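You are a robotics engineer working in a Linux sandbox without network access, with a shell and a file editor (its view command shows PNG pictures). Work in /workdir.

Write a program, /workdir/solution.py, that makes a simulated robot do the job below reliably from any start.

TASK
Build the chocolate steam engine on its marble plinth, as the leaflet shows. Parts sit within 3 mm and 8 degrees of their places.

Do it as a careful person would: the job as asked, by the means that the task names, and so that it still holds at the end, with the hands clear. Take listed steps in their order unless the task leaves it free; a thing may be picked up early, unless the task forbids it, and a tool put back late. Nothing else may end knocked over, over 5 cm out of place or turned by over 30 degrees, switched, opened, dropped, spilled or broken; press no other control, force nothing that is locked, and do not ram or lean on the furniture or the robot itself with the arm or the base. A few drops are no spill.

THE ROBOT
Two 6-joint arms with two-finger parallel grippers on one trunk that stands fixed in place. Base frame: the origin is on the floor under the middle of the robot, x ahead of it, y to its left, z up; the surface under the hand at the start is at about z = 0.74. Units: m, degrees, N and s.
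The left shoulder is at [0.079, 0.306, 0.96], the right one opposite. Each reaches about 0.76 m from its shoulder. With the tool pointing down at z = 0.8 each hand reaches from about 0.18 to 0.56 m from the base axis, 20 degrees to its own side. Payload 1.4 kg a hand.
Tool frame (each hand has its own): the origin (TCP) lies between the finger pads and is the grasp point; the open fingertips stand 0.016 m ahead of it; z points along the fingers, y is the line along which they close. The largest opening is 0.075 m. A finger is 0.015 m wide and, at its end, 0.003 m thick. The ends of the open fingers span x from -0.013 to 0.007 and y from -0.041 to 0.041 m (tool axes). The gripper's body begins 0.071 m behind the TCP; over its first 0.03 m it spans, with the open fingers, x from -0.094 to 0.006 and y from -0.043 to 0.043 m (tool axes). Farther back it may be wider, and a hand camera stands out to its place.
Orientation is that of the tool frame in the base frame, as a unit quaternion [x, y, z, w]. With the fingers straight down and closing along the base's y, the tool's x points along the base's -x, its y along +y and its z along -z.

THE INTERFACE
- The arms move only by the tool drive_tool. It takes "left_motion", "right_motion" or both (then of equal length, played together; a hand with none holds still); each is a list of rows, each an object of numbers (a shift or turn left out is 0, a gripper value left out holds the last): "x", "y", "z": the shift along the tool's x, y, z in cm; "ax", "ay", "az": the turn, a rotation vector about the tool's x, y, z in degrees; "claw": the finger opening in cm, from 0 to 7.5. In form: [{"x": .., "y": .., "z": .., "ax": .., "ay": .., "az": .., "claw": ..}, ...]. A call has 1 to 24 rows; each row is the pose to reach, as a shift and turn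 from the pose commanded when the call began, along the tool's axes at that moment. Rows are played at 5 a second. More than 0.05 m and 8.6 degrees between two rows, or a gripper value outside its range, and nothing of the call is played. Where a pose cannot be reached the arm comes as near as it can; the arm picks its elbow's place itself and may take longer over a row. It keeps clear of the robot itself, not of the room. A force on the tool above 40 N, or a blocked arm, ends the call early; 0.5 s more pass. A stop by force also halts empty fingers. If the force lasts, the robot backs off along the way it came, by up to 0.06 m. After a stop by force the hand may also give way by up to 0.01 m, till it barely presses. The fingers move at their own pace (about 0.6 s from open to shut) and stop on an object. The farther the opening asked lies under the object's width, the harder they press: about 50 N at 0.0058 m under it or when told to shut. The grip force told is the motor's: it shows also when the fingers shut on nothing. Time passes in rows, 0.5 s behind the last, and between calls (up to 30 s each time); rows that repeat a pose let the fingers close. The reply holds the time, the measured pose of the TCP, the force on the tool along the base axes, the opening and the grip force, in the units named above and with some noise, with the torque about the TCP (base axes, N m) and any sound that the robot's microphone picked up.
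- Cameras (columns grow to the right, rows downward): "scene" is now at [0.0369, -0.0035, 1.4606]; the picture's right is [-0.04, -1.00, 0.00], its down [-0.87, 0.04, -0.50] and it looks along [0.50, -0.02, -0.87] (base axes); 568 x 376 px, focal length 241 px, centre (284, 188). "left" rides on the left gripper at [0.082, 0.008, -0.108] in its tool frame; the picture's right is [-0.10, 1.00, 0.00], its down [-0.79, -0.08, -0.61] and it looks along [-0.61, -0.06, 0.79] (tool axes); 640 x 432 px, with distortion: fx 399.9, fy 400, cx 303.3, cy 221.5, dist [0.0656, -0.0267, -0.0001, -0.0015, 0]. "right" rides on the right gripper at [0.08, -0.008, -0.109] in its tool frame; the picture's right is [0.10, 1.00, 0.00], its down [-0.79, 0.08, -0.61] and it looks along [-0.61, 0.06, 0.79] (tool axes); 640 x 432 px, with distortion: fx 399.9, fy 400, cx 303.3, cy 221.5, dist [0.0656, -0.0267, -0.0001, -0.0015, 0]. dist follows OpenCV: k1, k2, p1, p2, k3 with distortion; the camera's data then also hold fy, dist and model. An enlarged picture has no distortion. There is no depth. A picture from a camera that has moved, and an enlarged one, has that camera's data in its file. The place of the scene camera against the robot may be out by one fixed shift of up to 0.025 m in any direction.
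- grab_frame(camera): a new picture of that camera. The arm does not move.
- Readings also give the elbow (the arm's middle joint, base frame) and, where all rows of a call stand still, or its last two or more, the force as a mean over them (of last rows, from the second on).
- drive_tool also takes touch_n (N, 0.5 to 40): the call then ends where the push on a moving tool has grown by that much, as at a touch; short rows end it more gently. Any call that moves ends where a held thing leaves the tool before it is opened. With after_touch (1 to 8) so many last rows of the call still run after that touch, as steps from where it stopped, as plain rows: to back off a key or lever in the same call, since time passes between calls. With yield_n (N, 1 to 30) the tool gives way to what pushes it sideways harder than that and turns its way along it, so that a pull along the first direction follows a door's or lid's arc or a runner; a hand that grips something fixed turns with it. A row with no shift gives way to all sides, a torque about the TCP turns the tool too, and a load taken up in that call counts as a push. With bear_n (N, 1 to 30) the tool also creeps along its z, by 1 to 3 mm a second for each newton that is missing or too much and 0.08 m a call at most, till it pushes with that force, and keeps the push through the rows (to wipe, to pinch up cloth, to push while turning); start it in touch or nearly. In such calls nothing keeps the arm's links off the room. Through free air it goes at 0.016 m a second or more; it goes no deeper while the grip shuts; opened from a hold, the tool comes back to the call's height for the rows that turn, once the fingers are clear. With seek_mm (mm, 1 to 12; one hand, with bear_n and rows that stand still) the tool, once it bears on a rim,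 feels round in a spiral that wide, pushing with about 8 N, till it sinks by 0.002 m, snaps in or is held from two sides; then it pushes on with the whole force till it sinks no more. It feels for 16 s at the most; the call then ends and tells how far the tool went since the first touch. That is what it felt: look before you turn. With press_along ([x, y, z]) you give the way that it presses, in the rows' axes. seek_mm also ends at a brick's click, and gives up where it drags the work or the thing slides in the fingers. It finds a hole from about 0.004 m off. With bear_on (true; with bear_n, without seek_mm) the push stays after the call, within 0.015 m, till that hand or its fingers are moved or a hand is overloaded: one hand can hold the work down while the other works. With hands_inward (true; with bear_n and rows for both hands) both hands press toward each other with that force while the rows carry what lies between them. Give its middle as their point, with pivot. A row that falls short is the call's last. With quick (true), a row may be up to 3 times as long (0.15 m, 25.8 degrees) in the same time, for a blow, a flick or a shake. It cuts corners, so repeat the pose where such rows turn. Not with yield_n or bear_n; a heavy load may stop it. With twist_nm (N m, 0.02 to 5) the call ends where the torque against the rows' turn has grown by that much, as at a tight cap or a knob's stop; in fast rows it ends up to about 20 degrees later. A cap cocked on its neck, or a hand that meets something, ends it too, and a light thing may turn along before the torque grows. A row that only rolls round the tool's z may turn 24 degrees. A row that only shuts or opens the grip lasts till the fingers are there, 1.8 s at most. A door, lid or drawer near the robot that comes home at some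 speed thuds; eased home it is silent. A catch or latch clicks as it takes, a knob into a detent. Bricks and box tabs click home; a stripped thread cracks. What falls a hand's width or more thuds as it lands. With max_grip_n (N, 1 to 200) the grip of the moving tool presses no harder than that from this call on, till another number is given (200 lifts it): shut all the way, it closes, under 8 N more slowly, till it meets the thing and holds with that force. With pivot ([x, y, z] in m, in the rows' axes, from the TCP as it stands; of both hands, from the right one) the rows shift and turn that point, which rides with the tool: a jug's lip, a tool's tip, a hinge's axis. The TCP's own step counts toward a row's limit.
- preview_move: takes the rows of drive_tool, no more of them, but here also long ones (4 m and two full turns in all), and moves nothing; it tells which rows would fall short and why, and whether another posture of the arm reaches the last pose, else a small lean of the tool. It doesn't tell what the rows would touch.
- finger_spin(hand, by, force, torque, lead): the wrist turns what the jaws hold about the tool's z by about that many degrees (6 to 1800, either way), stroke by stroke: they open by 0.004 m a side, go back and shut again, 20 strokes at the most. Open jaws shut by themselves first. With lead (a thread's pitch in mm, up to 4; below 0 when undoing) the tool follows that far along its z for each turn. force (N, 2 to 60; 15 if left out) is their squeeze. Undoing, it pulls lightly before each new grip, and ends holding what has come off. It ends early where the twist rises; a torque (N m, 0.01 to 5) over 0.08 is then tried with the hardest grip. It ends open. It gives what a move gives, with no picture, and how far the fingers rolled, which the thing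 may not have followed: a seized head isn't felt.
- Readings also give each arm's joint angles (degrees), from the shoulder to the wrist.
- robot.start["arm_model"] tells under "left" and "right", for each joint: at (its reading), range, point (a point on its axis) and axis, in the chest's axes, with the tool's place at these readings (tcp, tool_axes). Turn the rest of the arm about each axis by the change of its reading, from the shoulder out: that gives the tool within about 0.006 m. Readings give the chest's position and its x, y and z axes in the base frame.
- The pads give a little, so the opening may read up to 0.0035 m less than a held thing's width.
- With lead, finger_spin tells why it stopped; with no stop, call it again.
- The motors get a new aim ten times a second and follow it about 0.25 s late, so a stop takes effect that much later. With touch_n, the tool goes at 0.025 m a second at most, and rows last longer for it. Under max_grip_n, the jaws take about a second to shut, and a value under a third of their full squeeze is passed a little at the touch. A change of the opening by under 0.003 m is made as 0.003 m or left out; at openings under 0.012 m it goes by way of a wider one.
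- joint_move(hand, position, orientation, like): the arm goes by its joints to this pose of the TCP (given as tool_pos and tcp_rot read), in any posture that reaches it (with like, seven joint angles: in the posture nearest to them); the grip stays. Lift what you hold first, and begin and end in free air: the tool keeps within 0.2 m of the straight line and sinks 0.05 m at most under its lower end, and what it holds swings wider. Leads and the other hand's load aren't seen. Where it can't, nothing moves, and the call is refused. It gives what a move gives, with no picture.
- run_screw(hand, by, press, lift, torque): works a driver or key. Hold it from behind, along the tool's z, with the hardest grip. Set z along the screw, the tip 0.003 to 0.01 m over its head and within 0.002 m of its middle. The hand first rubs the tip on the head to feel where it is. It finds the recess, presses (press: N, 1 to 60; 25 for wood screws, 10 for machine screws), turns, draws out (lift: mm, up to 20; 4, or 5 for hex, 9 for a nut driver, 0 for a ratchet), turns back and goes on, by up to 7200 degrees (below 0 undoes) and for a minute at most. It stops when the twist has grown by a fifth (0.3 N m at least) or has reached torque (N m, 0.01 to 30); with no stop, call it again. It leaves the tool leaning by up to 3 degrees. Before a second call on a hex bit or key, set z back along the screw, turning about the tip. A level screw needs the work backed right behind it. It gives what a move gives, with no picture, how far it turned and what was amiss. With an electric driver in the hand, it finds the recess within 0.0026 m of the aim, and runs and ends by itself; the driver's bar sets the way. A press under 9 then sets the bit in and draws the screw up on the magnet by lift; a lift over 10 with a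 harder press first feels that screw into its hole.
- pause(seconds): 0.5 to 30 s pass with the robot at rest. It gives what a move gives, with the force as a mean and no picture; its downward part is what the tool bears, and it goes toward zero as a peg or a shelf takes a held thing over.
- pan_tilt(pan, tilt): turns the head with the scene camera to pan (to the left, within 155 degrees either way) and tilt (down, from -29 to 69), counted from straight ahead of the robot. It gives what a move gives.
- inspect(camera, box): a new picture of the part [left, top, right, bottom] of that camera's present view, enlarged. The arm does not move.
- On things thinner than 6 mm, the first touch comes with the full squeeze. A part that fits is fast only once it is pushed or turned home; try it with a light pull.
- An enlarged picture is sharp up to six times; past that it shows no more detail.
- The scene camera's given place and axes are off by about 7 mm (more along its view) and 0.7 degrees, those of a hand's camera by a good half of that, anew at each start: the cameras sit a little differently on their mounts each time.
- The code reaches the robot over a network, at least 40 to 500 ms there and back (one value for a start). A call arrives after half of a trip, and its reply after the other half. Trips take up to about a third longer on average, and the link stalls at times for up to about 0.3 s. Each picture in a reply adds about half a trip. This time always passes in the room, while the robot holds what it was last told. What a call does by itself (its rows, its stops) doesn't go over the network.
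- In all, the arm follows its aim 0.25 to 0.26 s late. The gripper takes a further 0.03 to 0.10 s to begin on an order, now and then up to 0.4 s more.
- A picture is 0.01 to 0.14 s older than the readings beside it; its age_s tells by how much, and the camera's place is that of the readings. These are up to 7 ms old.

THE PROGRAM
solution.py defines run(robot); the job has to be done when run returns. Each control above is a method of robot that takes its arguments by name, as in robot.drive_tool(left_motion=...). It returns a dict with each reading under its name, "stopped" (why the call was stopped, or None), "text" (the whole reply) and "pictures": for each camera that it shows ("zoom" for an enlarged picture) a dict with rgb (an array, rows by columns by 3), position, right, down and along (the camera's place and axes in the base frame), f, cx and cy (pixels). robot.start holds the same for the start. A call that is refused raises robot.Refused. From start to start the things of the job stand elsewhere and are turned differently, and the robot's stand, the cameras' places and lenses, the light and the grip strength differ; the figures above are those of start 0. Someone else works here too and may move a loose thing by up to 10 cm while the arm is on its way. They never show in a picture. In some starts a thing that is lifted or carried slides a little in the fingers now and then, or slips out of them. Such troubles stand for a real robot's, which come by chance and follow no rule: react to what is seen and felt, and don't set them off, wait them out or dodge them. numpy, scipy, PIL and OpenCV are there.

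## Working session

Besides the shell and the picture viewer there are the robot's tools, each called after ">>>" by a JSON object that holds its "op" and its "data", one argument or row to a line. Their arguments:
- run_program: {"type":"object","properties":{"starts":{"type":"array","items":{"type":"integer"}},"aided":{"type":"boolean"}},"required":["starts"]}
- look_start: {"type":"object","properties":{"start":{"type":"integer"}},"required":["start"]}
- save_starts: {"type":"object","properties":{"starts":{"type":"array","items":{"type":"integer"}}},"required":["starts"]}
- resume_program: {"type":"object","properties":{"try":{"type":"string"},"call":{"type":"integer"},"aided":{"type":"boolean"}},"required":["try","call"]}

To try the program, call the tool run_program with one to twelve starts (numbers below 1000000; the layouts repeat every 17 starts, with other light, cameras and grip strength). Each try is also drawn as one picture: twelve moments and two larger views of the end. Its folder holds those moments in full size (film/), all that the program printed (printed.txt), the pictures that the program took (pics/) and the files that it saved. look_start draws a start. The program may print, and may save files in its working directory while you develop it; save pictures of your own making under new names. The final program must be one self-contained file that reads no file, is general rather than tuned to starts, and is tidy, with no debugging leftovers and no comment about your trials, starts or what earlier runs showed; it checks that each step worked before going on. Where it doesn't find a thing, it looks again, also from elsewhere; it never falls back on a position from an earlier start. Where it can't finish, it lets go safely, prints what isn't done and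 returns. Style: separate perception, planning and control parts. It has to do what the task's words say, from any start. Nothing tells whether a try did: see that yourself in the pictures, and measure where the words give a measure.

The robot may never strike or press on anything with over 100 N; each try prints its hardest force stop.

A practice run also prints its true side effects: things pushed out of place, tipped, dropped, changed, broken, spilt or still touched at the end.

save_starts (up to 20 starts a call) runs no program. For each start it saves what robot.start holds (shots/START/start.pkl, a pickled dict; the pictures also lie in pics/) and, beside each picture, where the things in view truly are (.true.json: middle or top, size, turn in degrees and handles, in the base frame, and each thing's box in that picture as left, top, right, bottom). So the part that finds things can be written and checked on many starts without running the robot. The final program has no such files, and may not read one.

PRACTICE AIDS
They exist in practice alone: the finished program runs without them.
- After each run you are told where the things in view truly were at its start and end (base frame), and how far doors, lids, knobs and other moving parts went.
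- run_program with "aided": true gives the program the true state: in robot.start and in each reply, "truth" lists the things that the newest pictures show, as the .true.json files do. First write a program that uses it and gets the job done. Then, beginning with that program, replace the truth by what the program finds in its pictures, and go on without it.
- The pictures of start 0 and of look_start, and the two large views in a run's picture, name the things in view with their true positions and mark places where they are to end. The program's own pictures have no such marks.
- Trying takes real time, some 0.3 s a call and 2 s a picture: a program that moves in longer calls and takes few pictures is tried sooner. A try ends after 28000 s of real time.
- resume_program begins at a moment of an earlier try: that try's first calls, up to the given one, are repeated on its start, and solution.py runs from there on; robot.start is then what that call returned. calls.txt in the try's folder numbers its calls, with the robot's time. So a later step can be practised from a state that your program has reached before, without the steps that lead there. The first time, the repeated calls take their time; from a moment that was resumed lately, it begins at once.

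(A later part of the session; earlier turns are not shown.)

```bash
cd /workdir; cat src/70_control.py; cat exp/dbg.py; cat rec.py; cat L.sh; cat brief.sh
```

```text
# ======================================================================================
# Control: the head and the arms
# ======================================================================================

class Trouble(Exception):
    """A step has not worked out; the job goes on from a fresh look."""


class SceneChanged(Trouble):
    """Something doesn't lie where it is believed to."""


class Rig:
    """The robot, with its latest readings."""

    def __init__(self, robot):
        self.robot, self.readings = robot, dict(robot.start)

    def call(self, control, **arguments):
        try:
            reply = getattr(self.robot, control)(**arguments)
        except self.robot.Refused as refusal:
            raise Trouble(f"{control} was refused: {refusal}") from refusal
        self.readings.update(reply)
        return reply

    def picture(self, camera, box):
        return self.call("inspect", camera=camera, box=[float(edge) for edge in box])["pictures"]["zoom"]

    def frame_size(self, camera):
        return np.array(self.robot.start["pictures"][camera]["rgb"].shape[1::-1])

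    def enlarged(self, camera, pixel, zoom):
        """A picture of the part of the camera's view round that pixel."""
        size = self.frame_size(camera)
        corner = np.clip(pixel - size / zoom / 2, 0, size - size / zoom)
        return self.picture(camera, [*corner, *(corner + size / zoom)])


class Head:
    """Takes in the whole table with the scene camera."""
    ZOOM, TILT = 3, 56

    def __init__(self, rig):
        self.rig, self.camera = rig, None

    def view(self):
        if self.camera is None:
            self.rig.call("pan_tilt", pan=0, tilt=self.TILT)
        self.rig.call("pause", seconds=0.5)
        whole = self.rig.call("grab_frame", camera="scene")["pictures"]["scene"]
        if self.camera is None:
            self.camera = Body(camera_pose(whole["position"], whole["right"], whole["along"]), None,
                               spread_of(15 * MM, 0.7 * DEG))
        corners = apply(inv(self.camera.pose), [(x, y, TABLE_Z) for x in (0.2, 0.95) for y in (-0.66, 0.76)])
        pixels = corners[:, :2] / corners[:, 2:] * whole["f"] + (whole["cx"], whole["cy"])
        size = self.rig.frame_size("scene")
        low, high, tile = np.maximum(pixels.min(0), 0), np.minimum(pixels.max(0), size), size / self.ZOOM
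        centres = [np.linspace(a + t / 2, b - t / 2, int(np.ceil((b - a) / t))) for a, b, t in zip(low, high, tile)]
        tiles = [self.rig.enlarged("scene", np.array(centre), self.ZOOM) for centre in itertools.product(*centres)]
        rgb, f, centre = stitch(whole, tiles, self.ZOOM)
        return View(rgb, f, centre, self.camera, table_tint(rgb))


class Arm:
    """Moves one arm to true poses, and takes pictures with its camera. held is a part given in the tool frame."""
    ZOOM = 2
    JOINT_LAG = np.array([0.13, 0.35, 0.18, 0.15, 0.19, 0.18]) * DEG
    JOINT_STIFFNESS = np.array([80, 80, 80, 14, 13, 13])

    def __init__(self, rig, side):
        self.rig, self.side, self.model = rig, side, ArmModel(side)
        self.held, self.held_width, self.load, self.tint = None, 0.0, 0.0, None
        self.command, self.bias, self.bias_doubt = self.reading, np.zeros(6), 0.5

    def _read(self, name):
        return self.rig.readings[f"{self.side}_{name}"]

    @property
    def reading(self):
        return pose(Rotation.from_quat(self._read("tcp_rot")).as_matrix(), self._read("tool_pos"))

    @property
    def q(self):
        return inverse(self.side, self.reading)[0]

    @property
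    def tool(self):
        return self.model.tool(self.q)

    @property
    def gap(self):
        return self._read("finger_gap")

    def _play(self, commands, opening=None, **options):
        """Play one call's rows. The robot counts them from its last command, so that is kept track of."""
        steps = pose_step(inv(self.command) @ commands) * np.r_[[100] * 3, [1 / DEG] * 3]
        claw = {} if opening is None else {"claw": 100 * float(opening)}
        rows = [dict(zip(("x", "y", "z", "ax", "ay", "az"), step.tolist()), **claw) for step in steps]
        reply = self.rig.call("drive_tool", **{f"{self.side}_motion": rows}, **options)
        stop = reply["stopped"] or ("as far as the arm can" in reply["text"] and "out of reach")
        self.command, self.bias_doubt = (self.reading, 0.8) if stop else (commands[-1], self.bias_doubt)
        if self.held and self.gap < self.held_width - 5 * MM:
            kind, self.held, self.load = self.held.kind, None, 0.0
            raise Trouble(f"the {kind.name} has slipped out of the fingers")
        if stop:
            raise Trouble(f"the {self.side} arm was stopped: {stop}")

    def _sag(self, q):
        """How far the joints give way, at these readings, to each newton that pulls the held part down."""
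        nudged = forward(self.side, q[:, None] + 1e-4 * np.eye(7, 6, -1))
        heights = apply(nudged, [self.held.centre if self.held else PAD])[..., 0, 2]
        return (heights[:, 1:] - heights[:, :1]) / 1e-4 / self.JOINT_STIFFNESS

    def _drive(self, q, opening=None, free=True, **options):
        """Go through rows of joint readings, leading each joint by what friction and load hold it back.

        What is missed at the end of a move in free air is put down, in part, to the last command or the load.
        """
        leads = [np.zeros(6)]
        for step in np.diff([self.q, *q], axis=0):
            leads.append(np.clip(leads[-1] + step, -self.JOINT_LAG, self.JOINT_LAG))
        led = forward(self.side, q + leads[1:] + self.load * self._sag(q))
        self._play(pose(rot(self.bias[3:]) @ led[:, :3, :3], led[:, :3, 3] + self.bias[:3]), opening, **options)
        if free:
            wanted, got = forward(self.side, q[-1]), self.reading
            self.bias += self.bias_doubt * np.r_[wanted[:3, 3] - got[:3, 3], rotvec(wanted[:3, :3] @ got[:3, :3].T)]
            self.bias_doubt = max(self.bias_doubt / (1 + self.bias_doubt), 0.25)

    def _follow(self, q, stride, opening=None, **options):
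        """Go through these joint readings by at most stride a row, easing in and out."""
        poses = forward(self.side, q)
        distance, angle = pose_gap(poses[:-1], poses[1:])
        progress = np.r_[0, np.cumsum(np.maximum(distance / stride, angle / (7 * DEG)) + 1e-9)]
        rows = int(np.ceil(progress[-1])) + 2
        weights = np.minimum(np.minimum(np.arange(rows) + 1, rows - np.arange(rows)), 2)
        marks = progress[-1] * np.cumsum(weights) / weights.sum()
        along = np.stack([np.interp(marks, progress, joint) for joint in q.T], 1)
        for part in np.array_split(along, -(-rows // 23)):
            self._drive(np.vstack([part, part[-1]]), opening, **options)

    def balls(self, opening):
        balls = hand_balls(opening)
        if self.held:
            carried = part_balls(self.held.shape)
            balls = np.vstack([balls, np.column_stack([apply(self.held.pose, carried[:, :3]), carried[:, 3]])])
        return balls

    def travel(self, goal, things, opening=None, margin=18 * MM):
        """Go to the joint readings goal on a way that is clear of the things."""
        way = free_way(self.model, self.q, goal, self.balls(max(self.gap, opening or 0)), things + [TRUNK], margin)
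        if way is None:
            raise Trouble(f"there is no free way for the {self.side} arm")
        self._follow(way, (30 if self.held else 40) * MM, opening)

    def line(self, goal, stride=10 * MM, **options):
        """Go straight to a true pose."""
        self._follow(self.model.joints(blend(self.tool, goal, np.linspace(0, 1, 9)))[0], stride, **options)

    def miss(self, goal, point=(0, 0, 0)):
        """How far a point given in the tool frame is from where the goal has it, and the turn that is left."""
        return apply(goal, point) - apply(self.tool, point), pose_gap(self.tool, goal)[1]

    def settle(self, goal, across, up, point=(0, 0, 0), turn=0.8 * DEG, tries=4):
        """Make up for the joints' friction and sag, till the tool is that near to a true pose; tells whether it is."""
        for attempt in range(tries + 1):
            offset, angle = self.miss(goal, point)
            if np.linalg.norm(offset[:2]) < across and abs(offset[2]) < up and angle < turn:
                return True
            if attempt < tries:
                self._drive(self.model.joints(blend(self.tool, goal, [0.5, 1, 1, 1]))[0])
        return False

    def bear(self, load):
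        """Stay in place, pulling the held part straight up with that many newtons; below 0 that presses it down."""
        self.load = load
        self._drive(np.array([self.q] * 4), free=False)

    def hold(self, part):
        """Take note of the part between the shut fingers, and take up its weight."""
        self.held, self.held_width, self.load = part, self.gap, part.kind.weight_n

    def open(self, opening):
        self.held, self.load, self.bias_doubt = None, 0.0, 0.6
        self._play(np.array([self.command] * 4), min(opening, WIDEST))

    def close(self, force):
        self._play(np.array([self.command] * 2), 0, max_grip_n=force)
        self.rig.call("pause", seconds=0.5)
        self.bias_doubt = 0.7

    def view(self, focus=None, bare=False):
        """What the hand camera sees, in finer detail round the focus; bare leaves the hand itself in the picture."""
        self.rig.call("pause", seconds=0.5)
        whole = self.rig.picture(self.side, [0, 0, *self.rig.frame_size(self.side)])
        camera = self.model.camera(self.q)
        local = apply(inv(camera.pose), self.tool[:3, 3] if focus is None else focus)
        pixel = local[:2] / max(local[2], 0.05) * whole["f"] + (whole["cx"], whole["cy"])
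        rgb, f, centre = stitch(whole, [self.rig.enlarged(self.side, pixel, self.ZOOM)], self.ZOOM)
        if bare:
            tints = [table_tint(rgb)] + [self.tint] * (self.tint is not None)
            self.tint = max(tints, key=lambda tint: tint[1] - tint[0])
            return View(rgb, f, centre, Body(self.model.mount), self.tint)
        to_camera = inv(self.model.mount)
        riders = [Body(to_camera, shape) for shape in finger_shapes(self.gap)]
        if self.held:
            riders.append(Body(to_camera @ self.held.pose, self.held.shape))
        return View(rgb, f, centre, camera, self.tint, riders)
# ---- development add-on: logging and overlays
import time, pickle, traceback
_T0=time.process_time(); _LOG=open('log.txt','w'); _REC=open('looks.pkl','wb'); _N=[0]; _B=[None]; _CALLS=[0]
np.set_printoptions(precision=1,suppress=True,linewidth=200)
_U=np.r_[[1e3]*3,[1/DEG]*3]
def log(*a):
    print(f'[{_CALLS[0]:4d}]',*[' '.join(str(x).split()).replace('[ ','[').replace(' ]',']') for x in a],file=_LOG,flush=True)
def dump_things(things): return [(t.kind.name,t.pose,SEATS.index(t.seat) if t.seat else None,t.spread) for t in things]
def dump_held(a): return a.held and (a.held.kind.name,a.held.pose,a.held_width)
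def dump_state(b): return dict(things=dump_things(b.scene.things),arms={s:(a.model.state.copy(),a.model.covariance.copy(),a.model.mount,a.model.last_q,a.tint,a.q,a.gap,dump_held(a)) for s,a in b.arms.items()},head=b.watcher.head.camera and b.watcher.head.camera.pose,barred=list(b.barred),active=b.active and b.active.side)
def wrap(cls,name):
    def deco(f):
        old=getattr(cls,name); setattr(cls,name,lambda *a,**k:f(old,*a,**k))
    return deco
def record(view,**k):
    _N[0]+=1; cv2.imwrite(f'look{_N[0]:03d}.jpg',np.clip(view.raw+.5,0,255).astype(np.uint8)[...,::-1],[cv2.IMWRITE_JPEG_QUALITY,96,cv2.IMWRITE_JPEG_SAMPLING_FACTOR,cv2.IMWRITE_JPEG_SAMPLING_FACTOR_444])
    pickle.dump(dict(n=_N[0],f=view.f,centre=view.middle+.5,tint=view.table_colour[:2],prior=view.prior,camera=view.camera.pose,things=dump_things(_B[0].scene.things),**k),_REC); _REC.flush()
@wrap(View,'__init__')
def _(old,self,rgb,*a): old(self,rgb,*a); self.raw=rgb; self.prior=(self.camera.pose,self.camera.spread)
@wrap(Builder,'__init__')
def _(old,self,robot): old(self,robot); _B[0]=self
@wrap(Rig,'call')
def _(old,self,control,**k):
    _CALLS[0]+=1; r=old(self,control,**k)
    if r.get('stopped') or 'as far as' in r.get('text',''): log('STOP',r.get('stopped'),[l for l in r['text'].split('\n') if 'as far' in l])
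    for l in r.get('text','').split('\n'):
        if 'sound' in l.lower() or 'heard' in l.lower(): log('SOUND',l)
    return r
@wrap(Trouble,'__init__')
def _(old,self,*a): old(self,*a); a and log('TROUBLE',*a)
_lh=locate_held; _lb=locate_body; _H=[None]
def locate_body(*a,**k): r=_lb(*a,**k); _H[0]=r; return r
@wrap(Watcher,'look')
def _(old,self,arm,*a,**k):
    before=arm.tool; g=dump_held(arm); T=dump_things(self.scene.things); view,fit=old(self,arm,*a,**k)
    record(view,before=T,held0=g,held=dump_held(arm),gap=arm.gap,mount=arm.model.mount,side=arm.side,q=arm.q)
    d=pose_step(inv(before)@arm.tool)*_U
    s=' '.join(f'{t.kind.name[:4]}:{fit.support(t)[0]:.2f}/{fit.support(t)[1]}' for t in fit.edges if fit.support(t)[1]>25 and fit.support(t)[0]<.55) if fit else 'NO FIT'
    h=f'held {_H[0][0]:.2f}/{_H[0][1]} {pose_step(arm.held.pose@inv(g[1]))*_U}' if arm.held and g else ''
    log(f' look{_N[0]} d={np.linalg.norm(d[:3]):.1f}mm {np.linalg.norm(d[3:]):.1f}deg sup {fit.overall_support(fit.edges)[0] if fit else 0:.2f}',s,h); return view,fit
@wrap(Head,'view')
def _(old,self): v=old(self); self.last=v; return v
@wrap(Watcher,'survey')
def _(old,self,*a):
    old(self,*a); record(self.head.last); log(f'SURVEY{_N[0]} missing',[k.name for k in self.scene.missing(FIXTURES+PARTS)])
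@wrap(Watcher,'measure_hand')
def _(old,self,arm): r=old(self,arm); log('mount',r,pose_step(inv(nominal_mount(arm.side))@arm.model.mount)*_U); return r
def _F(a): return np.array(a._read("ft_force")).round()
@wrap(Arm,'settle')
def _(old,self,goal,across,up,point=(0,0,0),*a,**k):
    n=_CALLS[0]; m0=self.miss(goal,point); r=old(self,goal,across,up,point,*a,**k); m=self.miss(goal,point)
    if _CALLS[0]>n: log(f'settle {r} n={_CALLS[0]-n} to {m[0]*1e3} {m[1]/DEG:.1f}')
    return r
@wrap(Arm,'travel')
def _(old,self,goal,*a,**k):
    old(self,goal,*a,**k); m=self.miss(self.model.tool(goal)); log(f'travel {self.side[0]} q={(goal/DEG).round().astype(int)} miss {m[0]*1e3} {m[1]/DEG:.1f}')
def tstr(T):
    ax=T[:3,2]; return f'({T[0,3]*1e3:.0f},{T[1,3]*1e3:.0f},{T[2,3]*1e3:.0f}) {np.arccos(np.clip(abs(ax[2]),0,1))/DEG:.0f}{"v" if ax[2]<0 else "^"} yaw{np.arctan2(T[1,0],T[0,0])/DEG:.0f}'
@wrap(TransferPlanner,'plan')
def _(old,self,in_hand=None):
    t0=time.process_time(); p=old(self,in_hand)
    log(f'PLAN {self.kind.name} {"in hand" if in_hand else tstr(self.thing.pose)} ->',p and f'{p.side[0]} cost {p.cost:.1f} w{p.grasp.width*1e3:.0f} {"seat%d"%SEATS.index(p.seat) if p.seat else "table"} {tstr(p.goal@p.grasp.tool)}'+('' if in_hand else f' from {tstr(p.taking(self.thing))}'),f'{time.process_time()-t0:.0f}s'); return p
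@wrap(Arm,'close')
def _(old,self,f): T=self.tool; old(self,f); log(f'CLOSE gap {self.gap*1e3:.1f} F {self._read("grasp_force")} moved {pose_step(inv(T)@self.tool)[:3]*1e3}')
@wrap(Arm,'line')
def _(old,self,goal,*a,**k):
    old(self,goal,*a,**k); m=self.miss(goal); log(f'line miss {m[0]*1e3} {m[1]/DEG:.1f} F={_F(self)}')
@wrap(Arm,'bear')
def _(old,self,load):
    T=self.tool; old(self,load)
    if load<0 or pose_gap(T,self.tool)[0]>1*MM: log(f'PRESS {load} went {(self.tool-T)[:3,3]*1e3} F={_F(self)}')
@wrap(Scene,'relocate_engine')
def _(old,self,v): r=old(self,v); log(f'ENGINE moved {r*1e3:.1f}'); return r
@wrap(Scene,'forget_unseen')
def _(old,self,v): T=list(self.things); old(self,v); log('FORGOT',[t.kind.name for t in T if t not in self.things])
@wrap(Watcher,'identify')
def _(old,self,arm,t):
    T=t.pose; old(self,arm,t); o,a=t.kind.misfit(t.pose,T); log(f'identified {t.kind.name} {o*1e3} {a/DEG:.1f}')
@wrap(Builder,'lower')
def _(old,self,arm,goal,entry):
    r=old(self,arm,goal,entry); o,a=arm.held.kind.misfit(arm.tool@arm.held.pose,goal()); log(f'LOWERED {r} {self.scene.first(PLINTH).pose[:3,:3].T@o*1e3} {a/DEG:.1f}'); return r
@wrap(Builder,'confirm')
def _(old,self,arm,t,seat):
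    try: old(self,arm,t,seat)
    finally: o,a=t.kind.misfit(t.pose,self.scene.seat_pose(seat)); log(f'SEATED {t.seat is not None} {t.kind.name} {self.scene.first(PLINTH).pose[:3,:3].T@o*1e3} {a/DEG:.1f}')
@wrap(Builder,'advance')
def _(old,self):
    pickle.dump(dump_state(self),open(f'state{_CALLS[0]:04d}.pkl','wb')); old(self)
_run=run
def run(robot):
    try: _run(robot)
    except BaseException: traceback.print_exc(); log('CRASH',traceback.format_exc())
    log('END open',[s.kind.name for s in SEATS if not _B[0].scene.occupant(s)],f'cpu {time.process_time()-_T0:.0f}')
"""Recorded looks of a run, as views again."""
import sys; sys.path.insert(0,'/workdir')
from lib import *
import pickle,glob,time
np.set_printoptions(precision=2,suppress=True,linewidth=200)
U=np.r_[[1e3]*3,[1/DEG]*3]
KINDS={k.name:k for k in FIXTURES+PARTS}
def records(d):
    f=open(f'/workdir/runs/{d}/looks.pkl','rb'); R={}
    while True:
        try: r=pickle.load(f); r['dir']=d; R[r['n']]=r
        except (EOFError,pickle.UnpicklingError): return R
def things_of(L): return [Thing(T,KINDS[n].shape,sp,KINDS[n],None if s is None else SEATS[s]) for n,T,s,sp in L]
def held_of(h): return h and Thing(h[1],KINDS[h[0]].shape,kind=KINDS[h[0]])
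def view_of(r,before=False):
    rgb=cv2.imread(f"/workdir/runs/{r['dir']}/look{r['n']:03d}.jpg")[...,::-1].astype(np.float32); riders=[]; held=None
    if 'mount' in r:
        riders=[Body(inv(r['mount']),s) for s in finger_shapes(r['gap'])]; held=held_of(r['held0' if before else 'held'])
        if held: riders.append(Body(inv(r['mount'])@held.pose,held.shape))
    v=View(rgb,r['f'],r['centre'],Body(r['prior'][0] if before else r['camera'],None,r['prior'][1]),r['tint'],riders)
    return v,things_of(r['before' if before and 'before' in r else 'things']),held
def overlay(view,edges):
    im=(255*(np.clip(view.smooth,0,255)/255.)**.7).astype(np.uint8)
    for e in edges:
        if not len(e.points): continue
        loc,miss,w=e.match(.5*MM)
        for u,k in zip(view.pixels(loc),w): cv2.circle(im,tuple(int(round(c*8)) for c in u),11,(0,255,0) if k>.2 else (255,0,255),-1,cv2.LINE_AA,3)
    return im[...,::-1].copy()
def picture(r):
    v,T,held=view_of(r); shown=[t for t in T if v.may_show(t)]; E=[Edges(v,t,shown,2*MM) for t in shown]
    if held:
        b=v.placed_riders()[-1]; v.riders=v.riders[:-1]; E.append(Edges(v,b,shown+[b],2*MM))
    return overlay(v,E)
def sheet(ims,names,cols=None,w=None):
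    cols=cols or (1 if len(ims)==1 else 2 if len(ims)<=4 else 3); w=w or (1100 if cols==1 else 680 if cols==2 else 500); out=[]
    for im,n in zip(ims,names):
        im=cv2.resize(im,(w,int(w*ims[0].shape[0]/ims[0].shape[1])),interpolation=cv2.INTER_AREA); cv2.putText(im,str(n),(5,22),0,.7,(0,255,255),2); out.append(im)
    while len(out)%cols: out.append(0*out[0])
    cv2.imwrite('/workdir/tmp/a.png',np.vstack([np.hstack(out[i:i+cols]) for i in range(0,len(out),cols)]))
L () 
{ 
    awk -F'[][]' -v a=$2 -v b=$3 '$2+0>=a && $2+0<=b' runs/$1/log.txt | cut -c1-140 | grep -E "${4:-look|LOWER|SEAT|PLAN|CLOSE}";
    echo
}
#!/bin/bash
# brief.sh RUN [pattern]
for d in /workdir/runs/$1*; do echo "== $(basename $d)"; grep -E "${2:-TROUBLE|SEATED|LOWERED|PRESS|STOP|SOUND|CRASH|END|SURVEY}" $d/log.txt | cut -c1-${3:-150}; done
```

```bash
cd /workdir; cat src/80_task.py
```

```text
# ======================================================================================
# The job: watching
# ======================================================================================

class Watcher:
    """Keeps the scene, and the arms' models, true to what the cameras see."""

    def __init__(self, scene, head, arms):
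        self.scene, self.head, self.arms = scene, head, arms

    def look(self, arm, focus, doubtful=None):
        """Locate the arm, and what it holds, from a picture; gives the view and, if it holds good, the fit."""
        view = arm.view(focus)
        fit = locate_camera(view, self.scene.things, doubtful)
        good = fit and fit.overall_support(fit.edges)[0] > 0.5
        if good:
            arm.model.learn(view.camera, fit.spread(view.camera))
        if fit:
            fit.undo([t for t in fit.edges if fit.support(t)[0] < 0.5 or t.kind in FIXTURES] if good else fit.slots)
        if arm.held:
            locate_held(view, arm.held, arm.model.mount, self.scene.things)
        return view, fit if good else None

    def look_at_engine(self, arm, focus):
        """Look, and make sure that the engine stands where it did."""
        view, fit = self.look(arm, focus)
        share, count = (fit or Fit(view, self.scene.things, self.scene.engine(), [], reaches=[1.2 * MM])).overall_support(
            self.scene.engine())
        if share < 0.35 and count > 2 * FEW_EDGES:
            raise SceneChanged("the engine is not where it was")

    def identify(self, arm, thing):
        """Look at a loose part with an open mind: it may lie otherwise than it seemed to, or have been moved."""
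        view, _ = self.look(arm, thing.centre, thing)
        finder = Finder(view, thing.kind, self.scene.without(thing))
        found = finder.find([view.project(thing.centre)], rival=thing) or finder.find()
        if found is None:
            self.scene.things.remove(thing)
            raise SceneChanged(f"the {thing.kind.name} is not where it was")
        thing.pose = thing.kind.nearest_twin(found.pose, thing.pose)
        thing.spread = resting_spread(thing, 2 * MM, 3 * DEG)

    def follow(self, arm, thing):
        """Refine where a part is that should not have moved; tells whether it is still there."""
        view, fit = self.look(arm, thing.centre)
        share, count = fit.support(thing) if fit and thing in fit.edges else (0, FEW_EDGES)
        if share < 0.5 and count >= FEW_EDGES:
            believed = thing.pose
            share, count = locate_body(view, thing, self.scene.things, [believed], 6 * MM)
            if share < 0.45 or count < FEW_EDGES:
                thing.pose = believed
        return share >= 0.45 or count < FEW_EDGES

    def survey(self):
        """Bring the scene up to date with the scene camera; the arms have to be parked."""
        view = self.head.view()
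        if self.scene.first(PLINTH):
            distance = self.scene.relocate_engine(view)
            for arm in self.arms:
                arm.model.shake(min(distance / 2, 4 * MM))
            self.scene.forget_unseen(view)
        else:
            self.scene.things = []
            self.scene.search(view, FIXTURES, True, 15 * MM)
            if not self.scene.first(PLINTH):
                raise Trouble("the plinth is nowhere to be seen")
            self.scene.level(view)
        self.scene.search(view, FIXTURES + self.not_in_hand(), True)

    def not_in_hand(self):
        return without_each(PARTS, [arm.held.kind for arm in self.arms if arm.held])

    def measure_hand(self, arm):
        """Find how the camera sits on the hand; tells whether it could."""
        if arm.gap < WIDEST - 2 * MM:
            arm.open(WIDEST)
        mount = measure_mount(arm.view(bare=True), arm.gap)
        if mount is not None:
            arm.model.mount, arm.model.mount_measured = mount, True
        return arm.model.mount_measured

    def calibrate(self, arm):
        """Learn the arm's errors by looking at the plinth from several sides."""
        target = self.scene.first(PLINTH).centre
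        for goal in viewpoints(arm.model, target, 0.28, self.scene.things + [TRUNK], 3, 70 * MM):
            arm.travel(goal, self.scene.things, margin=60 * MM)
            if not arm.model.mount_measured:
                self.measure_hand(arm)
            self.look_at_engine(arm, target)

    def sweep(self, arm, kind):
        """Search that arm's half of the table for a part with the hand camera."""
        for x, y in itertools.product((0.35, 0.65), ARM_BASE[arm.side][1] + np.array([-0.2, 0, 0.2])):
            target = np.array([x, y, TABLE_Z])
            for goal in viewpoints(arm.model, target, 0.3, self.scene.things + [TRUNK], 1, 70 * MM):
                arm.travel(goal, self.scene.things, margin=60 * MM)
                self.scene.search(self.look(arm, target)[0], [k for k in self.not_in_hand() if k is kind], True)
            if self.scene.loose(kind):
                return


# ======================================================================================
# The job: building
# ======================================================================================

GUARD_N, PRESS_N = 15, 2.5
MOST_TROUBLES = 16
NUDGES = np.array([(0, 0), (0, 0), (1.8, 0), (-1.8, 0), (0, 1.5), (0, -1.5)]) * MM


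class Builder:
    """Builds the engine, part by part, checking each step and starting over on a part where one fails."""

    def __init__(self, robot):
        rig, self.scene = Rig(robot), Scene()
        self.arms = {side: Arm(rig, side) for side in SIDES}
        self.watcher = Watcher(self.scene, Head(rig), list(self.arms.values()))
        self.active, self.origin = None, None
        self.uncalibrated, self.barred, self.retried = list(self.arms.values()), [], set()

    def use(self, side):
        """Park whichever arm is not that one."""
        for arm in self.arms.values():
            if arm.side != side and np.abs(arm.q - parked(arm.side)).max() > 10 * DEG:
                arm.travel(parked(arm.side), self.scene.things, margin=30 * MM)
        self.active = self.arms.get(side)
        return self.active

    def planner(self, thing):
        seats = [seat for seat in self.scene.open_seats() if seat.kind is thing.kind]
        models = [arm.model for arm in self.arms.values()]
        return TransferPlanner(self.scene, models, thing, seats, self.barred, self.active and self.active.side)

    # ---- taking a part

    def choose(self):
        """A loose part of the present step for which there is a way to its seat, and the first carry of that way."""
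        kinds = list(dict.fromkeys(seat.kind for seat in self.scene.open_seats()))
        here = self.active.tool[:3, 3] if self.active else np.zeros(3)
        for kind in kinds:
            for thing in sorted(self.scene.loose(kind), key=lambda t: np.linalg.norm(t.centre - here)):
                if transfer := self.planner(thing).plan():
                    return thing, transfer
        for kind, side in itertools.product(kinds, SIDES):
            if kind in self.scene.missing(PARTS):
                self.watcher.sweep(self.use(side), kind)
                if kind not in self.scene.missing(PARTS):
                    return self.choose()
        raise Trouble(f"there is no {kinds[0].name} that can be taken to its place")

    def hover_over(self, thing, transfer):
        """Bring a hand over the part, planning anew till what it sees bears the plan out; gives that plan."""
        for attempt in range(5):
            arm, tool = self.use(transfer.side), transfer.taking(thing)
            arm.travel(arm.model.joints(moved(tool, HOVER * way_out(tool)))[0], self.scene.things, transfer.grasp.opening)
            if attempt == 0 or not self.watcher.follow(arm, thing):
                self.watcher.identify(arm, thing)
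            distance, angle = pose_gap(tool, transfer.taking(thing))
            if angle > 20 * DEG or not self.planner(thing).allows(transfer):
                transfer = self.planner(thing).plan()
                if transfer is None:
                    break
            elif distance < 12 * MM and angle < 10 * DEG:
                return transfer
        raise Trouble(f"there is no way to take the {thing.kind.name} to its place")

    def take(self, thing, transfer):
        """Pick a loose part up."""
        transfer = self.hover_over(thing, transfer)
        arm = self.active
        for distance, leeway in ((0.6 * HOVER, 2 * MM), (0, 1 * MM)):
            tool = transfer.taking(thing)
            goal = moved(tool, distance * way_out(tool))
            arm.line(goal, touch_n=GUARD_N)
            arm.settle(goal, leeway, leeway, tries=3)
            if not self.watcher.follow(arm, thing):
                raise SceneChanged(f"the {thing.kind.name} has moved")
        arm.settle(transfer.taking(thing), 1.5 * MM, 1.5 * MM, turn=3 * DEG, tries=2)
        grip = transfer.grip(thing, arm.tool)
        arm.close(thing.kind.grip_n)
        if not -4.5 * MM < arm.gap - transfer.grasp.width < 2.5 * MM:
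            self.barred.append((arm.side, tool))
            arm.open(transfer.grasp.opening)
            raise Trouble(f"the fingers have not closed squarely on the {thing.kind.name}")
        self.scene.things.remove(thing)
        self.origin = thing.pose
        arm.hold(Thing(grip, thing.shape, kind=thing.kind))
        arm.line(moved(arm.tool, LIFT * Z))
        self.watcher.look(arm, apply(arm.tool, arm.held.centre))

    # ---- leaving a part

    def bring_over(self, arm, goal):
        tool = goal @ inv(arm.held.pose)
        arm.travel(clear_above(arm.model, tool, arm.balls(arm.gap), self.scene.things), self.scene.things)

    def aim(self, arm, goal, height):
        """Hold the part that far over its goal (a function, as it is refined), as nearly as the camera can tell."""
        for _ in range(4):
            tool = moved(goal(), height * Z) @ inv(arm.held.pose)
            if pose_gap(arm.tool, tool)[0] > 4 * MM:
                arm.line(tool, 6 * MM, touch_n=GUARD_N)
            arm.settle(tool, 0.7 * MM, 1.5 * MM, arm.held.pose[:3, 3], tries=3)
            self.watcher.look_at_engine(arm, goal()[:3, 3])
            offset, angle = arm.held.kind.misfit(arm.tool @ arm.held.pose, goal())
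            if np.linalg.norm(offset[:2]) < 1.1 * MM and angle < 1.5 * DEG:
                return

    def sink(self, arm, goal, height):
        """Let the part down till it is that far over its goal, pressing gently if it sticks; tells whether it got there."""
        tool, foot = moved(goal, height * Z) @ inv(arm.held.pose), arm.held.pose[:3, 3]
        arm.line(tool, 3 * MM, free=False, touch_n=GUARD_N)
        if arm.miss(tool, foot)[0][2] < -2 * MM:
            arm.bear(-PRESS_N)
            arm.bear(arm.held.kind.weight_n)
        return arm.miss(tool, foot)[0][2] > -2.3 * MM

    def lower(self, arm, goal, entry):
        """Let the part down past its guides, which begin that far over its goal; tells whether they have caught it."""
        if entry < 7 * MM or self.sink(arm, goal(), entry - 4.5 * MM):
            self.sink(arm, goal(), -0.3 * MM)
        self.watcher.look_at_engine(arm, goal()[:3, 3])
        offset, angle = arm.held.kind.misfit(arm.tool @ arm.held.pose, goal())
        return np.linalg.norm(offset[:2]) < 2.5 * MM and offset[2] < np.clip(entry - 3 * MM, 2.5 * MM, 6 * MM) and angle < 10 * DEG

    def release(self, arm, T):
        """Let go of the part, which is to come to rest at that pose, and draw the hand back; gives the part."""
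        thing = Thing(T, arm.held.shape, level_spread(T, 1.5 * MM, 1.5 * MM, 3 * DEG, 3 * DEG), arm.held.kind)
        arm.bear(0)
        self.scene.things.append(thing)
        arm.open(arm.gap + SPARE_TO_LEAVE + 1 * MM)
        arm.line(moved(arm.tool, HOVER * way_out(arm.tool)))
        return thing

    def set_aside(self, arm, goal):
        """Put the part in the hand down on the table."""
        self.bring_over(arm, goal)
        for height in (20 * MM, 6 * MM):
            self.watcher.look(arm, goal[:3, 3])
            arm.line(moved(goal, height * Z) @ inv(arm.held.pose), 6 * MM, touch_n=GUARD_N)
        self.watcher.look(arm, goal[:3, 3])
        arm.line(moved(goal, -1.5 * MM * Z) @ inv(arm.held.pose), 3 * MM, free=False, touch_n=GUARD_N)
        self.watcher.identify(arm, self.release(arm, goal))

    def fit(self, arm, seat, goal_now):
        """Put the part in the hand into its seat, at that pose or sliding down from it."""
        relative, nudge = inv(self.scene.seat_pose(seat)) @ goal_now, np.zeros(3)
        entry = max(seat.entry * MM - relative[2, 3], 0)

        def goal():
            return moved(self.scene.seat_pose(seat) @ relative, nudge)

        self.bring_over(arm, goal())
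        self.watcher.look_at_engine(arm, goal()[:3, 3])
        sight = unit((goal()[:3, 3] - (arm.tool @ arm.model.mount)[:3, 3]) * (1, 1, 0))
        for along, across in NUDGES:
            nudge = along * sight + across * np.cross(Z, sight)
            self.aim(arm, goal, entry + 4 * MM)
            if self.lower(arm, goal, entry):
                return self.confirm(arm, self.release(arm, moved(goal(), -relative[2, 3] * Z - nudge)), seat)
            height = (arm.tool @ arm.held.pose)[2, 3] - goal()[2, 3]
            arm.line(moved(arm.tool, max(entry + 4 * MM - height, 3 * MM) * Z), 5 * MM)
        self.barred.append((arm.side, goal() @ inv(arm.held.pose)))
        raise Trouble(f"the {seat.kind.name} doesn't go into its place")

    def confirm(self, arm, thing, seat):
        """See whether a part that was just let go sits in its seat; if not, it counts as loose again."""
        seen = self.watcher.follow(arm, thing)
        offset, angle = thing.kind.misfit(thing.pose, self.scene.seat_pose(seat))
        if not seen or np.linalg.norm(offset) > (2.8 if seat in self.retried else 2.3) * MM or angle > 6 * DEG:
            self.retried.add(seat)
            raise Trouble(f"the {thing.kind.name} doesn't sit in its place")
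        thing.seat, thing.spread = seat, SEATED_SPREAD

    def carry(self, arm):
        """Take the part in the hand to its seat or, for another grasp, to a free place on the table."""
        grasp = Grasp(inv(arm.held.pose), arm.gap + 1 * MM, 0.0)
        transfer = self.planner(arm.held).plan((arm.side, grasp))
        if transfer is None:
            self.barred.append((arm.side, self.origin @ grasp.tool))
            self.set_aside(arm, self.origin)
            raise Trouble("the grasp was of no use")
        if transfer.seat:
            self.fit(arm, transfer.seat, transfer.goal)
        else:
            self.set_aside(arm, transfer.goal)

    # ---- the whole job

    def advance(self):
        """Carry a part of the present step once."""
        while self.uncalibrated:
            self.watcher.calibrate(self.use(self.uncalibrated[0].side))
            self.uncalibrated.pop(0)
        if not (self.active and self.active.held):
            self.take(*self.choose())
        self.carry(self.active)

    def recover(self, trouble):
        """Get the hand clear after some trouble, and look the table over."""
        arm = self.active
        if arm and arm.tool[2, 3] < TABLE_Z + 0.2:
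            arm.line(moved(arm.tool, 25 * MM * (Z if arm.held else way_out(arm.tool))))
        if isinstance(trouble, SceneChanged) or not (arm and arm.held):
            self.use(None)
            self.watcher.survey()
            self.active = arm

    def leave_off(self):
        """Set down what is still in a hand, and get both arms clear."""
        if self.active and self.active.held:
            self.set_aside(self.active, self.origin)
        self.use(None)

    def build(self):
        for arm in self.arms.values():
            self.watcher.measure_hand(arm)
        pending, troubles = SceneChanged(), 0
        while self.scene.open_seats() and troubles < MOST_TROUBLES:
            try:
                if pending:
                    self.recover(pending)
                    pending = None
                self.advance()
            except Trouble as trouble:
                print(f"Trouble: {trouble}.")
                pending, troubles = trouble, troubles + 1
        self.leave_off()


def run(robot):
    Builder(robot).build()
```

```bash
cd /workdir; . ./L.sh; L 016_start6 440 560 . ; cat show.py
```

```text
[ 441] settle False n=3 to [-0.5 0.9 1.1] 0.3
[ 444] look84 d=0.5mm 0.2deg sup 0.71 boar:0.35/407 held 0.92/231 [0.1 -0. -0.1 -0.1 0.1 -0.4]
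[ 447] settle True n=3 to [-0.5 0.1 -0.7] 0.1
[ 450] look85 d=0.5mm 0.1deg sup 0.69 boar:0.30/414 held 0.91/231 [0.1 -0. -0.1 -0.1 -0. -0.1]
[ 451] line miss [0.6 0.2 0.1] 0.2 F=[0. 0. 0.]
[ 452] line miss [-0.6 0.5 -0.1] 0.3 F=[1. 2. 2.]
[ 455] look86 d=0.4mm 0.0deg sup 0.74 boar:0.41/403 held 0.79/184 [0.2 0. -0.1 -0.1 0.3 -0.2]
[ 455] LOWERED True [0.5 -0.2 -0.4] 0.1
[ 458] line miss [1. -0.9 1.2] 0.1 F=[1. -0. -1.]
[ 461] look87 d=0.5mm 0.1deg sup 0.75 boar:0.45/448 
[ 461] SEATED True funnel [0.2 -0.5 0.1] 0.6
[ 461] PLAN steam dome (426,-413,740) 0^ yaw3 -> r cost 1.9 w23 seat9 (425,61,878) 30v yaw174 from (421,-411,759) 30v yaw153 0s
[ 462] travel r q=[-14 18 131 1 -8 10] miss [0.3 0.6 -1.7] 0.3
[ 465] look88 d=4.8mm 0.4deg sup 0.64  
[ 465] identified steam dome [0.4 0.3 0.7] 0.6
[ 466] line miss [-0.6 0. -0.8] 0.1 F=[-1. 1. 0.]
[ 469] look89 d=0.8mm 0.1deg sup 0.72  
[ 470] line miss [-0.6 0.6 -0.4] 0.1 F=[0. 0. -0.]
[ 473] look90 d=0.8mm 0.2deg sup 0.66 boar:0.43/199 
[ 475] CLOSE gap 22.2 F 8.2 moved [-1.1 -0.3 0.5]
[ 476] line miss [-0.1 0.4 -1.6] 0.1 F=[0. -0. -1.]
[ 479] look91 d=0.5mm 0.1deg sup 0.60 boar:0.45/244 held 0.99/137 [0.5 0.1 0.4 0.3 -0.8 0.5]
[ 479] PLAN steam dome in hand -> r cost 0.4 w23 seat9 (426,61,878) 29v yaw175 0s
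[ 480] STOP stopped in row 7 (right hand): the held thing left the tool; the commanded pose is now the measured one []
[ 480] TROUBLE the steam dome has slipped out of the fingers
[ 481] line miss [-0.6 -0.8 1.3] 0.3 F=[0. -0. -0.]
[ 482] travel r q=[-80 -10 112 70 0 0] miss [0.3 0.3 -1.6] 0.2
[ 490] ENGINE moved 0.0
[ 490] FORGOT []
[ 490] SURVEY92 missing []
[ 490] PLAN steam dome (510,-290,757) 88^ yaw172 -> r cost 4.5 w23 seat9 (435,52,875) 45v yaw114 from (494,-293,768) 43v yaw-169 0s
[ 491] travel r q=[-1 22 130 -15 8 -10] miss [0.1 0.5 0.3] 0.4
[ 494] look93 d=1.4mm 0.3deg sup 0.77 plin:0.54/31 
[ 494] identified steam dome [-0.1 -0.2 -0.5] 7.2
[ 495] line miss [-0.6 -0.3 -0.5] 0.1 F=[2. -0. -0.]
[ 498] look94 d=0.7mm 0.1deg sup 0.76  
[ 499] line miss [0.1 0.4 -0.1] 0.2 F=[-2. -1. 0.]
[ 502] look95 d=0.5mm 0.1deg sup 0.72  
[ 503] settle True n=1 to [0.5 -0.2 -0.1] 0.1
[ 505] CLOSE gap 24.4 F 5.4 moved [-0.2 0.2 -0.1]
[ 506] line miss [0.3 -0.4 0.8] 0.0 F=[-1. 1. -1.]
[ 509] look96 d=0.6mm 0.1deg sup 0.69  held 0.82/131 [0.8 -1.3 0.6 0.1 -2.7 -0.4]
[ 509] PLAN steam dome in hand -> r cost 4.3 w25 seat9 (434,50,875) 48v yaw98 0s
[ 510] travel r q=[28 40 87 32 44 116] miss [-0.3 -0.1 -0.5] 0.2
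[ 513] look97 d=1.3mm 0.5deg sup 0.69 boar:0.16/322 held 0.82/113 [0.2 0. -0.2 0.2 -0.8 0.1]
[ 514] line miss [0. 0.9 1.] 0.5 F=[-2. 1. -0.]
[ 515] settle True n=1 to [0.4 0.5 0.6] 0.2
[ 518] look98 d=1.4mm 0.1deg sup 0.70 boar:0.11/325 held 0.73/119 [0.3 -0.1 -0.2 -0.2 -0.5 -0.1]
[ 519] settle True n=1 to [0.3 0.3 -0.2] 0.5
[ 522] look99 d=0.7mm 0.1deg sup 0.69 boar:0.10/327 held 0.74/119 [0.5 -0. -0. -0. -1.8 0.4]
[ 523] settle True n=1 to [0. 0.6 1.2] 0.3
[ 526] look100 d=0.3mm 0.1deg sup 0.68 boar:0.13/335 held 0.74/107 [-1.6 -0. 0.6 0.2 6.8 0.8]
[ 529] settle True n=3 to [0.1 -0.2 0.2] 0.2
[ 532] look101 d=1.1mm 0.1deg sup 0.73 boar:0.14/302 held 0.87/107 [1.3 0. -0.5 -0. -5.4 -0.1]
[ 533] line miss [-0. -0.9 -3.7] 1.1 F=[-1. -1. 0.]
[ 534] PRESS -2.5 went [-0.2 -0.2 -0.5] F=[-0. -0. 2.]
[ 535] PRESS 0.1 went [0.1 1. 0.7] F=[-1. -1. -1.]
[ 538] look102 d=0.8mm 0.1deg sup 0.68 boar:0.09/338 held 0.75/100 [-5.2 1.5 1.9 -0.5 -1. 0.3]
[ 538] LOWERED True [1.7 1. 3.7] 0.4
[ 540] SOUND heard: thud
[ 541] line miss [0.1 -0.2 1.3] 0.2 F=[-1. 0. -0.]
[ 544] look103 d=1.4mm 0.1deg sup 0.64 boar:0.15/321 stea:0.05/99 
[ 544] TROUBLE the steam dome doesn't sit in its place
[ 544] SEATED False steam dome [-0. 0. 0.] 0.2
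[ 545] line miss [-1.1 0.6 -0.2] 0.1 F=[-1. 0. -1.]
[ 546] travel r q=[-80 -10 112 70 0 0] miss [0.1 -0.6 -2.1] 0.5
[ 554] ENGINE moved 0.0
[ 554] FORGOT ['steam dome']
[ 554] SURVEY104 missing []
[ 554] PLAN steam dome (367,-92,740) 1^ yaw2 -> l cost 1.6 w23 seat9 (428,61,879) 15v yaw-171 from (366,-94,761) 15v yaw-133 0s
[ 556] travel l q=[-51 62 48 73 15 -98] miss [4.8 -0.5 3.8] 0.6
[ 559] look105 d=2.7mm 0.3deg sup 0.54 boar:0.35/307 
[ 559] identified steam dome [-0.3 -0.4 0.] 1.7
[ 560] line miss [2.1 -1.9 6.1] 0.5 F=[-0. -1. 0.]

"""show.py RUNDIR n1 n2 ... [RUNDIR n ...] [crop|@kind[:half]] [raw] : contact sheet of look overlays"""
import sys; sys.path.insert(0,'/workdir')
from rec import *
ims=[];names=[]; crop='crop' in sys.argv; at=None; half=150
for a in sys.argv[1:]:
    if a in('crop','raw'): continue
    if a[0]=='@': at,*h=a[1:].split(':'); half=int(h[0]) if h else 150; continue
    if '_' in a: R=records(a); continue
    r=R[int(a)]; im=picture(r); v,T,held=view_of(r)
    if 'raw' in sys.argv: im=overlay(v,[])
    if at:
        P=[v.project(t.centre) for t in T+([v.placed_riders()[-1]] if held else []) if (t.kind if hasattr(t,'kind') else held.kind).name.startswith(at) and v.local(t.centre)[2]>0]
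        c=min(P,key=lambda p:np.linalg.norm(p-(600,400))) if P else np.array([600,400]); c=np.clip(c.astype(int),half,v.size-half); im=im[c[1]-half:c[1]+half,c[0]-half:c[0]+half]
    ims.append(im[150:650,280:940] if crop else im); names.append(a)
sheet(ims,names,*((4,340) if at else ()))
```

```bash
cd /workdir; . ./L.sh; L 016_start12 600 720 .
```

```text
[ 602] look112 d=0.7mm 0.2deg sup 0.90  held 0.85/66 [0.1 0. -0.1 0.2 -0.6 -0.3]
[ 604] settle True n=2 to [-0. -0.4 -0.1] 0.2
[ 607] look113 d=0.3mm 0.1deg sup 0.92  held 0.90/66 [0. 0. -0. -0. 0.1 0.]
[ 608] line miss [0.2 -0.3 1.5] 0.4 F=[-1. 0. 0.]
[ 609] line miss [-1.3 -0.3 -0.5] 0.2 F=[-2. -0. 2.]
[ 612] look114 d=0.4mm 0.1deg sup 0.92  held 0.97/45 [0.5 -0.3 0.4 0.3 -2.7 -0.1]
[ 612] LOWERED True [-0. 0.4 -0.1] 2.6
[ 615] line miss [0. -0.4 -0.6] 0.2 F=[0. 0. -0.]
[ 618] look115 d=0.3mm 0.2deg sup 0.91  
[ 618] SEATED True steam dome [0.1 0.8 0.2] 0.8
[ 618] PLAN sand dome (471,-40,748) 89^ yaw14 -> l cost 5.7 w18 seat10 (357,145,883) 45v yaw24 from (471,-21,759) 44v yaw82 0s
[ 619] travel l q=[-29 42 94 15 -37 55] miss [-0.5 -1.2 1.7] 0.1
[ 622] look116 d=1.2mm 0.5deg sup 0.65  
[ 622] identified sand dome [-0.9 -6.3 -0.5] 96.0
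[ 622] PLAN sand dome (470,-37,740) 7^ yaw86 -> l cost 1.2 w18 seat10 (366,145,879) 15v yaw84 from (472,-36,760) 8v yaw-109 0s
[ 624] travel l q=[-32 63 49 67 -10 -105] miss [-2.1 -0.3 0.6] 0.1
[ 627] look117 d=1.4mm 0.1deg sup 0.56 boar:0.38/373 
[ 628] line miss [0.4 0.1 0.7] 0.3 F=[1. -1. -1.]
[ 631] look118 d=1.9mm 0.1deg sup 0.72  
[ 632] line miss [1.1 -1.2 -0.8] 0.2 F=[0. 1. -1.]
[ 633] settle True n=1 to [0.5 -0.8 1.] 0.3
[ 636] look119 d=1.1mm 0.2deg sup 0.35 boar:0.16/387 
[ 638] settle True n=2 to [0.2 0.2 -0.2] 0.1
[ 640] CLOSE gap 16.9 F 10.1 moved [-0.2 -1.4 -2.1]
[ 641] line miss [-0.6 0.1 -0.] 0.2 F=[1. 0. -1.]
[ 644] look120 d=1.1mm 0.2deg sup 0.65  held 0.60/93 [0.3 0.3 6.7 -1.2 0.2 -0.1]
[ 644] PLAN sand dome in hand -> l cost 0.1 w18 seat10 (364,144,885) 15v yaw69 0s
[ 646] travel l q=[-42 21 96 68 12 67] miss [-2.7 2. -2.2] 0.4
[ 649] look121 d=1.3mm 0.1deg sup 0.86 boar:0.49/127 held 0.78/82 [0.3 -0.5 -3.2 -0.2 3.2 -0.2]
[ 650] line miss [-0.4 0.4 -1.9] 0.2 F=[2. -0. 1.]
[ 651] settle True n=1 to [0.1 0.6 -0.7] 0.3
[ 654] look122 d=1.4mm 0.1deg sup 0.88  held 0.68/93 [0.4 -0.1 -0.8 -0.8 -0.9 -0.3]
[ 655] line miss [0.8 -0.1 -2.] 0.4 F=[0. -0. 1.]
[ 656] line miss [0.3 -0.1 -5.4] 0.7 F=[-1. 1. 4.]
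[ 657] PRESS -2.5 went [-0.5 -0.4 0.3] F=[0. 1. 4.]
[ 661] look123 d=0.1mm 0.1deg sup 0.87 boar:0.52/109 held 0.71/91 [1.7 -0.3 2.3 -1.1 -8.8 -0.3]
[ 661] LOWERED True [0.4 -0.5 3.2] 8.6
[ 664] SOUND heard: thud
[ 664] line miss [1.1 0.9 0.7] 0.2 F=[-0. 1. -0.]
[ 667] look124 d=0.5mm 0.2deg sup 0.81 boar:0.45/127 sand:0.09/89 
[ 667] TROUBLE the sand dome doesn't sit in its place
[ 667] SEATED False sand dome [-0.2 -0.3 0.] 0.1
[ 668] line miss [-0.8 -0.3 -0.4] 0.2 F=[0. 0. -0.]
[ 670] travel l q=[80 -10 112 70 0 0] miss [-0.4 -0.6 -0.1] 0.4
[ 678] ENGINE moved 0.0
[ 678] FORGOT ['sand dome']
[ 678] SURVEY125 missing []
[ 678] PLAN sand dome (280,57,749) 88^ yaw-10 -> l cost 11.6 w18 table (289,-158,762) 0v yaw30 from (287,54,762) 15v yaw3 3s
[ 680] travel l q=[-61 29 111 51 7 114] miss [0.3 -0.1 0.5] 0.1
[ 683] look126 d=1.3mm 0.7deg sup 0.88  
[ 683] identified sand dome [-0.6 1. -0.4] 2.9
[ 684] line miss [-0.7 0.5 -0.3] 0.3 F=[-1. 0. -0.]
[ 687] look127 d=1.4mm 0.2deg sup 0.91  
[ 688] line miss [0. -1.9 1.2] 0.4 F=[-0. 1. 1.]
[ 691] settle False n=3 to [-0. 0.3 -1.2] 0.1
[ 694] look128 d=1.2mm 0.3deg sup 0.80  
[ 695] settle True n=1 to [0.2 0.6 0.1] 0.2
[ 697] CLOSE gap 16.9 F 11.4 moved [-0.3 -0.3 0.3]
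[ 698] line miss [-1. 0. -0.6] 0.3 F=[-0. -0. -0.]
[ 701] look129 d=0.6mm 0.2deg sup 0.89  held 0.99/84 [-0.2 -0. -0.8 0. 1. -0.2]
[ 701] PLAN sand dome in hand -> l cost 9.3 w18 table (289,-158,761) 1v yaw30 1s
[ 702] travel l q=[-69 64 47 67 -3 79] miss [2.5 3.3 0.3] 0.7
[ 705] look130 d=1.5mm 0.3deg sup 0.23 boar:0.05/177 held 0.99/82 [0.1 -0.1 0.5 0.1 0.3 0.1]
[ 706] line miss [0.7 -2.6 3.1] 0.6 F=[-0. -1. 0.]
[ 709] look131 d=0.2mm 0.0deg sup 0.79  held 0.99/83 [0. 0. -0.1 -0. 0. -0.2]
[ 710] STOP stopped in row 5 (left hand): the held thing left the tool; the commanded pose is now the measured one []
[ 710] TROUBLE the sand dome has slipped out of the fingers
[ 711] line miss [-0.4 -1.6 0.3] 0.2 F=[0. -1. -1.]
[ 713] travel l q=[80 -10 112 70 0 0] miss [0. 1.6 -4.8] 0.4
```

```bash
cd /workdir; python3 show.py @steam:130 016_start6 95 96 101 102 && cp tmp/a.png tmp/b.png; python3 show.py @sand:130 016_start12 116 117 118 119 120 121 122 123 && python3 -c "
import cv2,numpy as np
a=cv2.imread('tmp/b.png');b=cv2.imread('tmp/a.png');cv2.imwrite('tmp/a.png',np.vstack([a,b]))"
```

```text
(no output)
```

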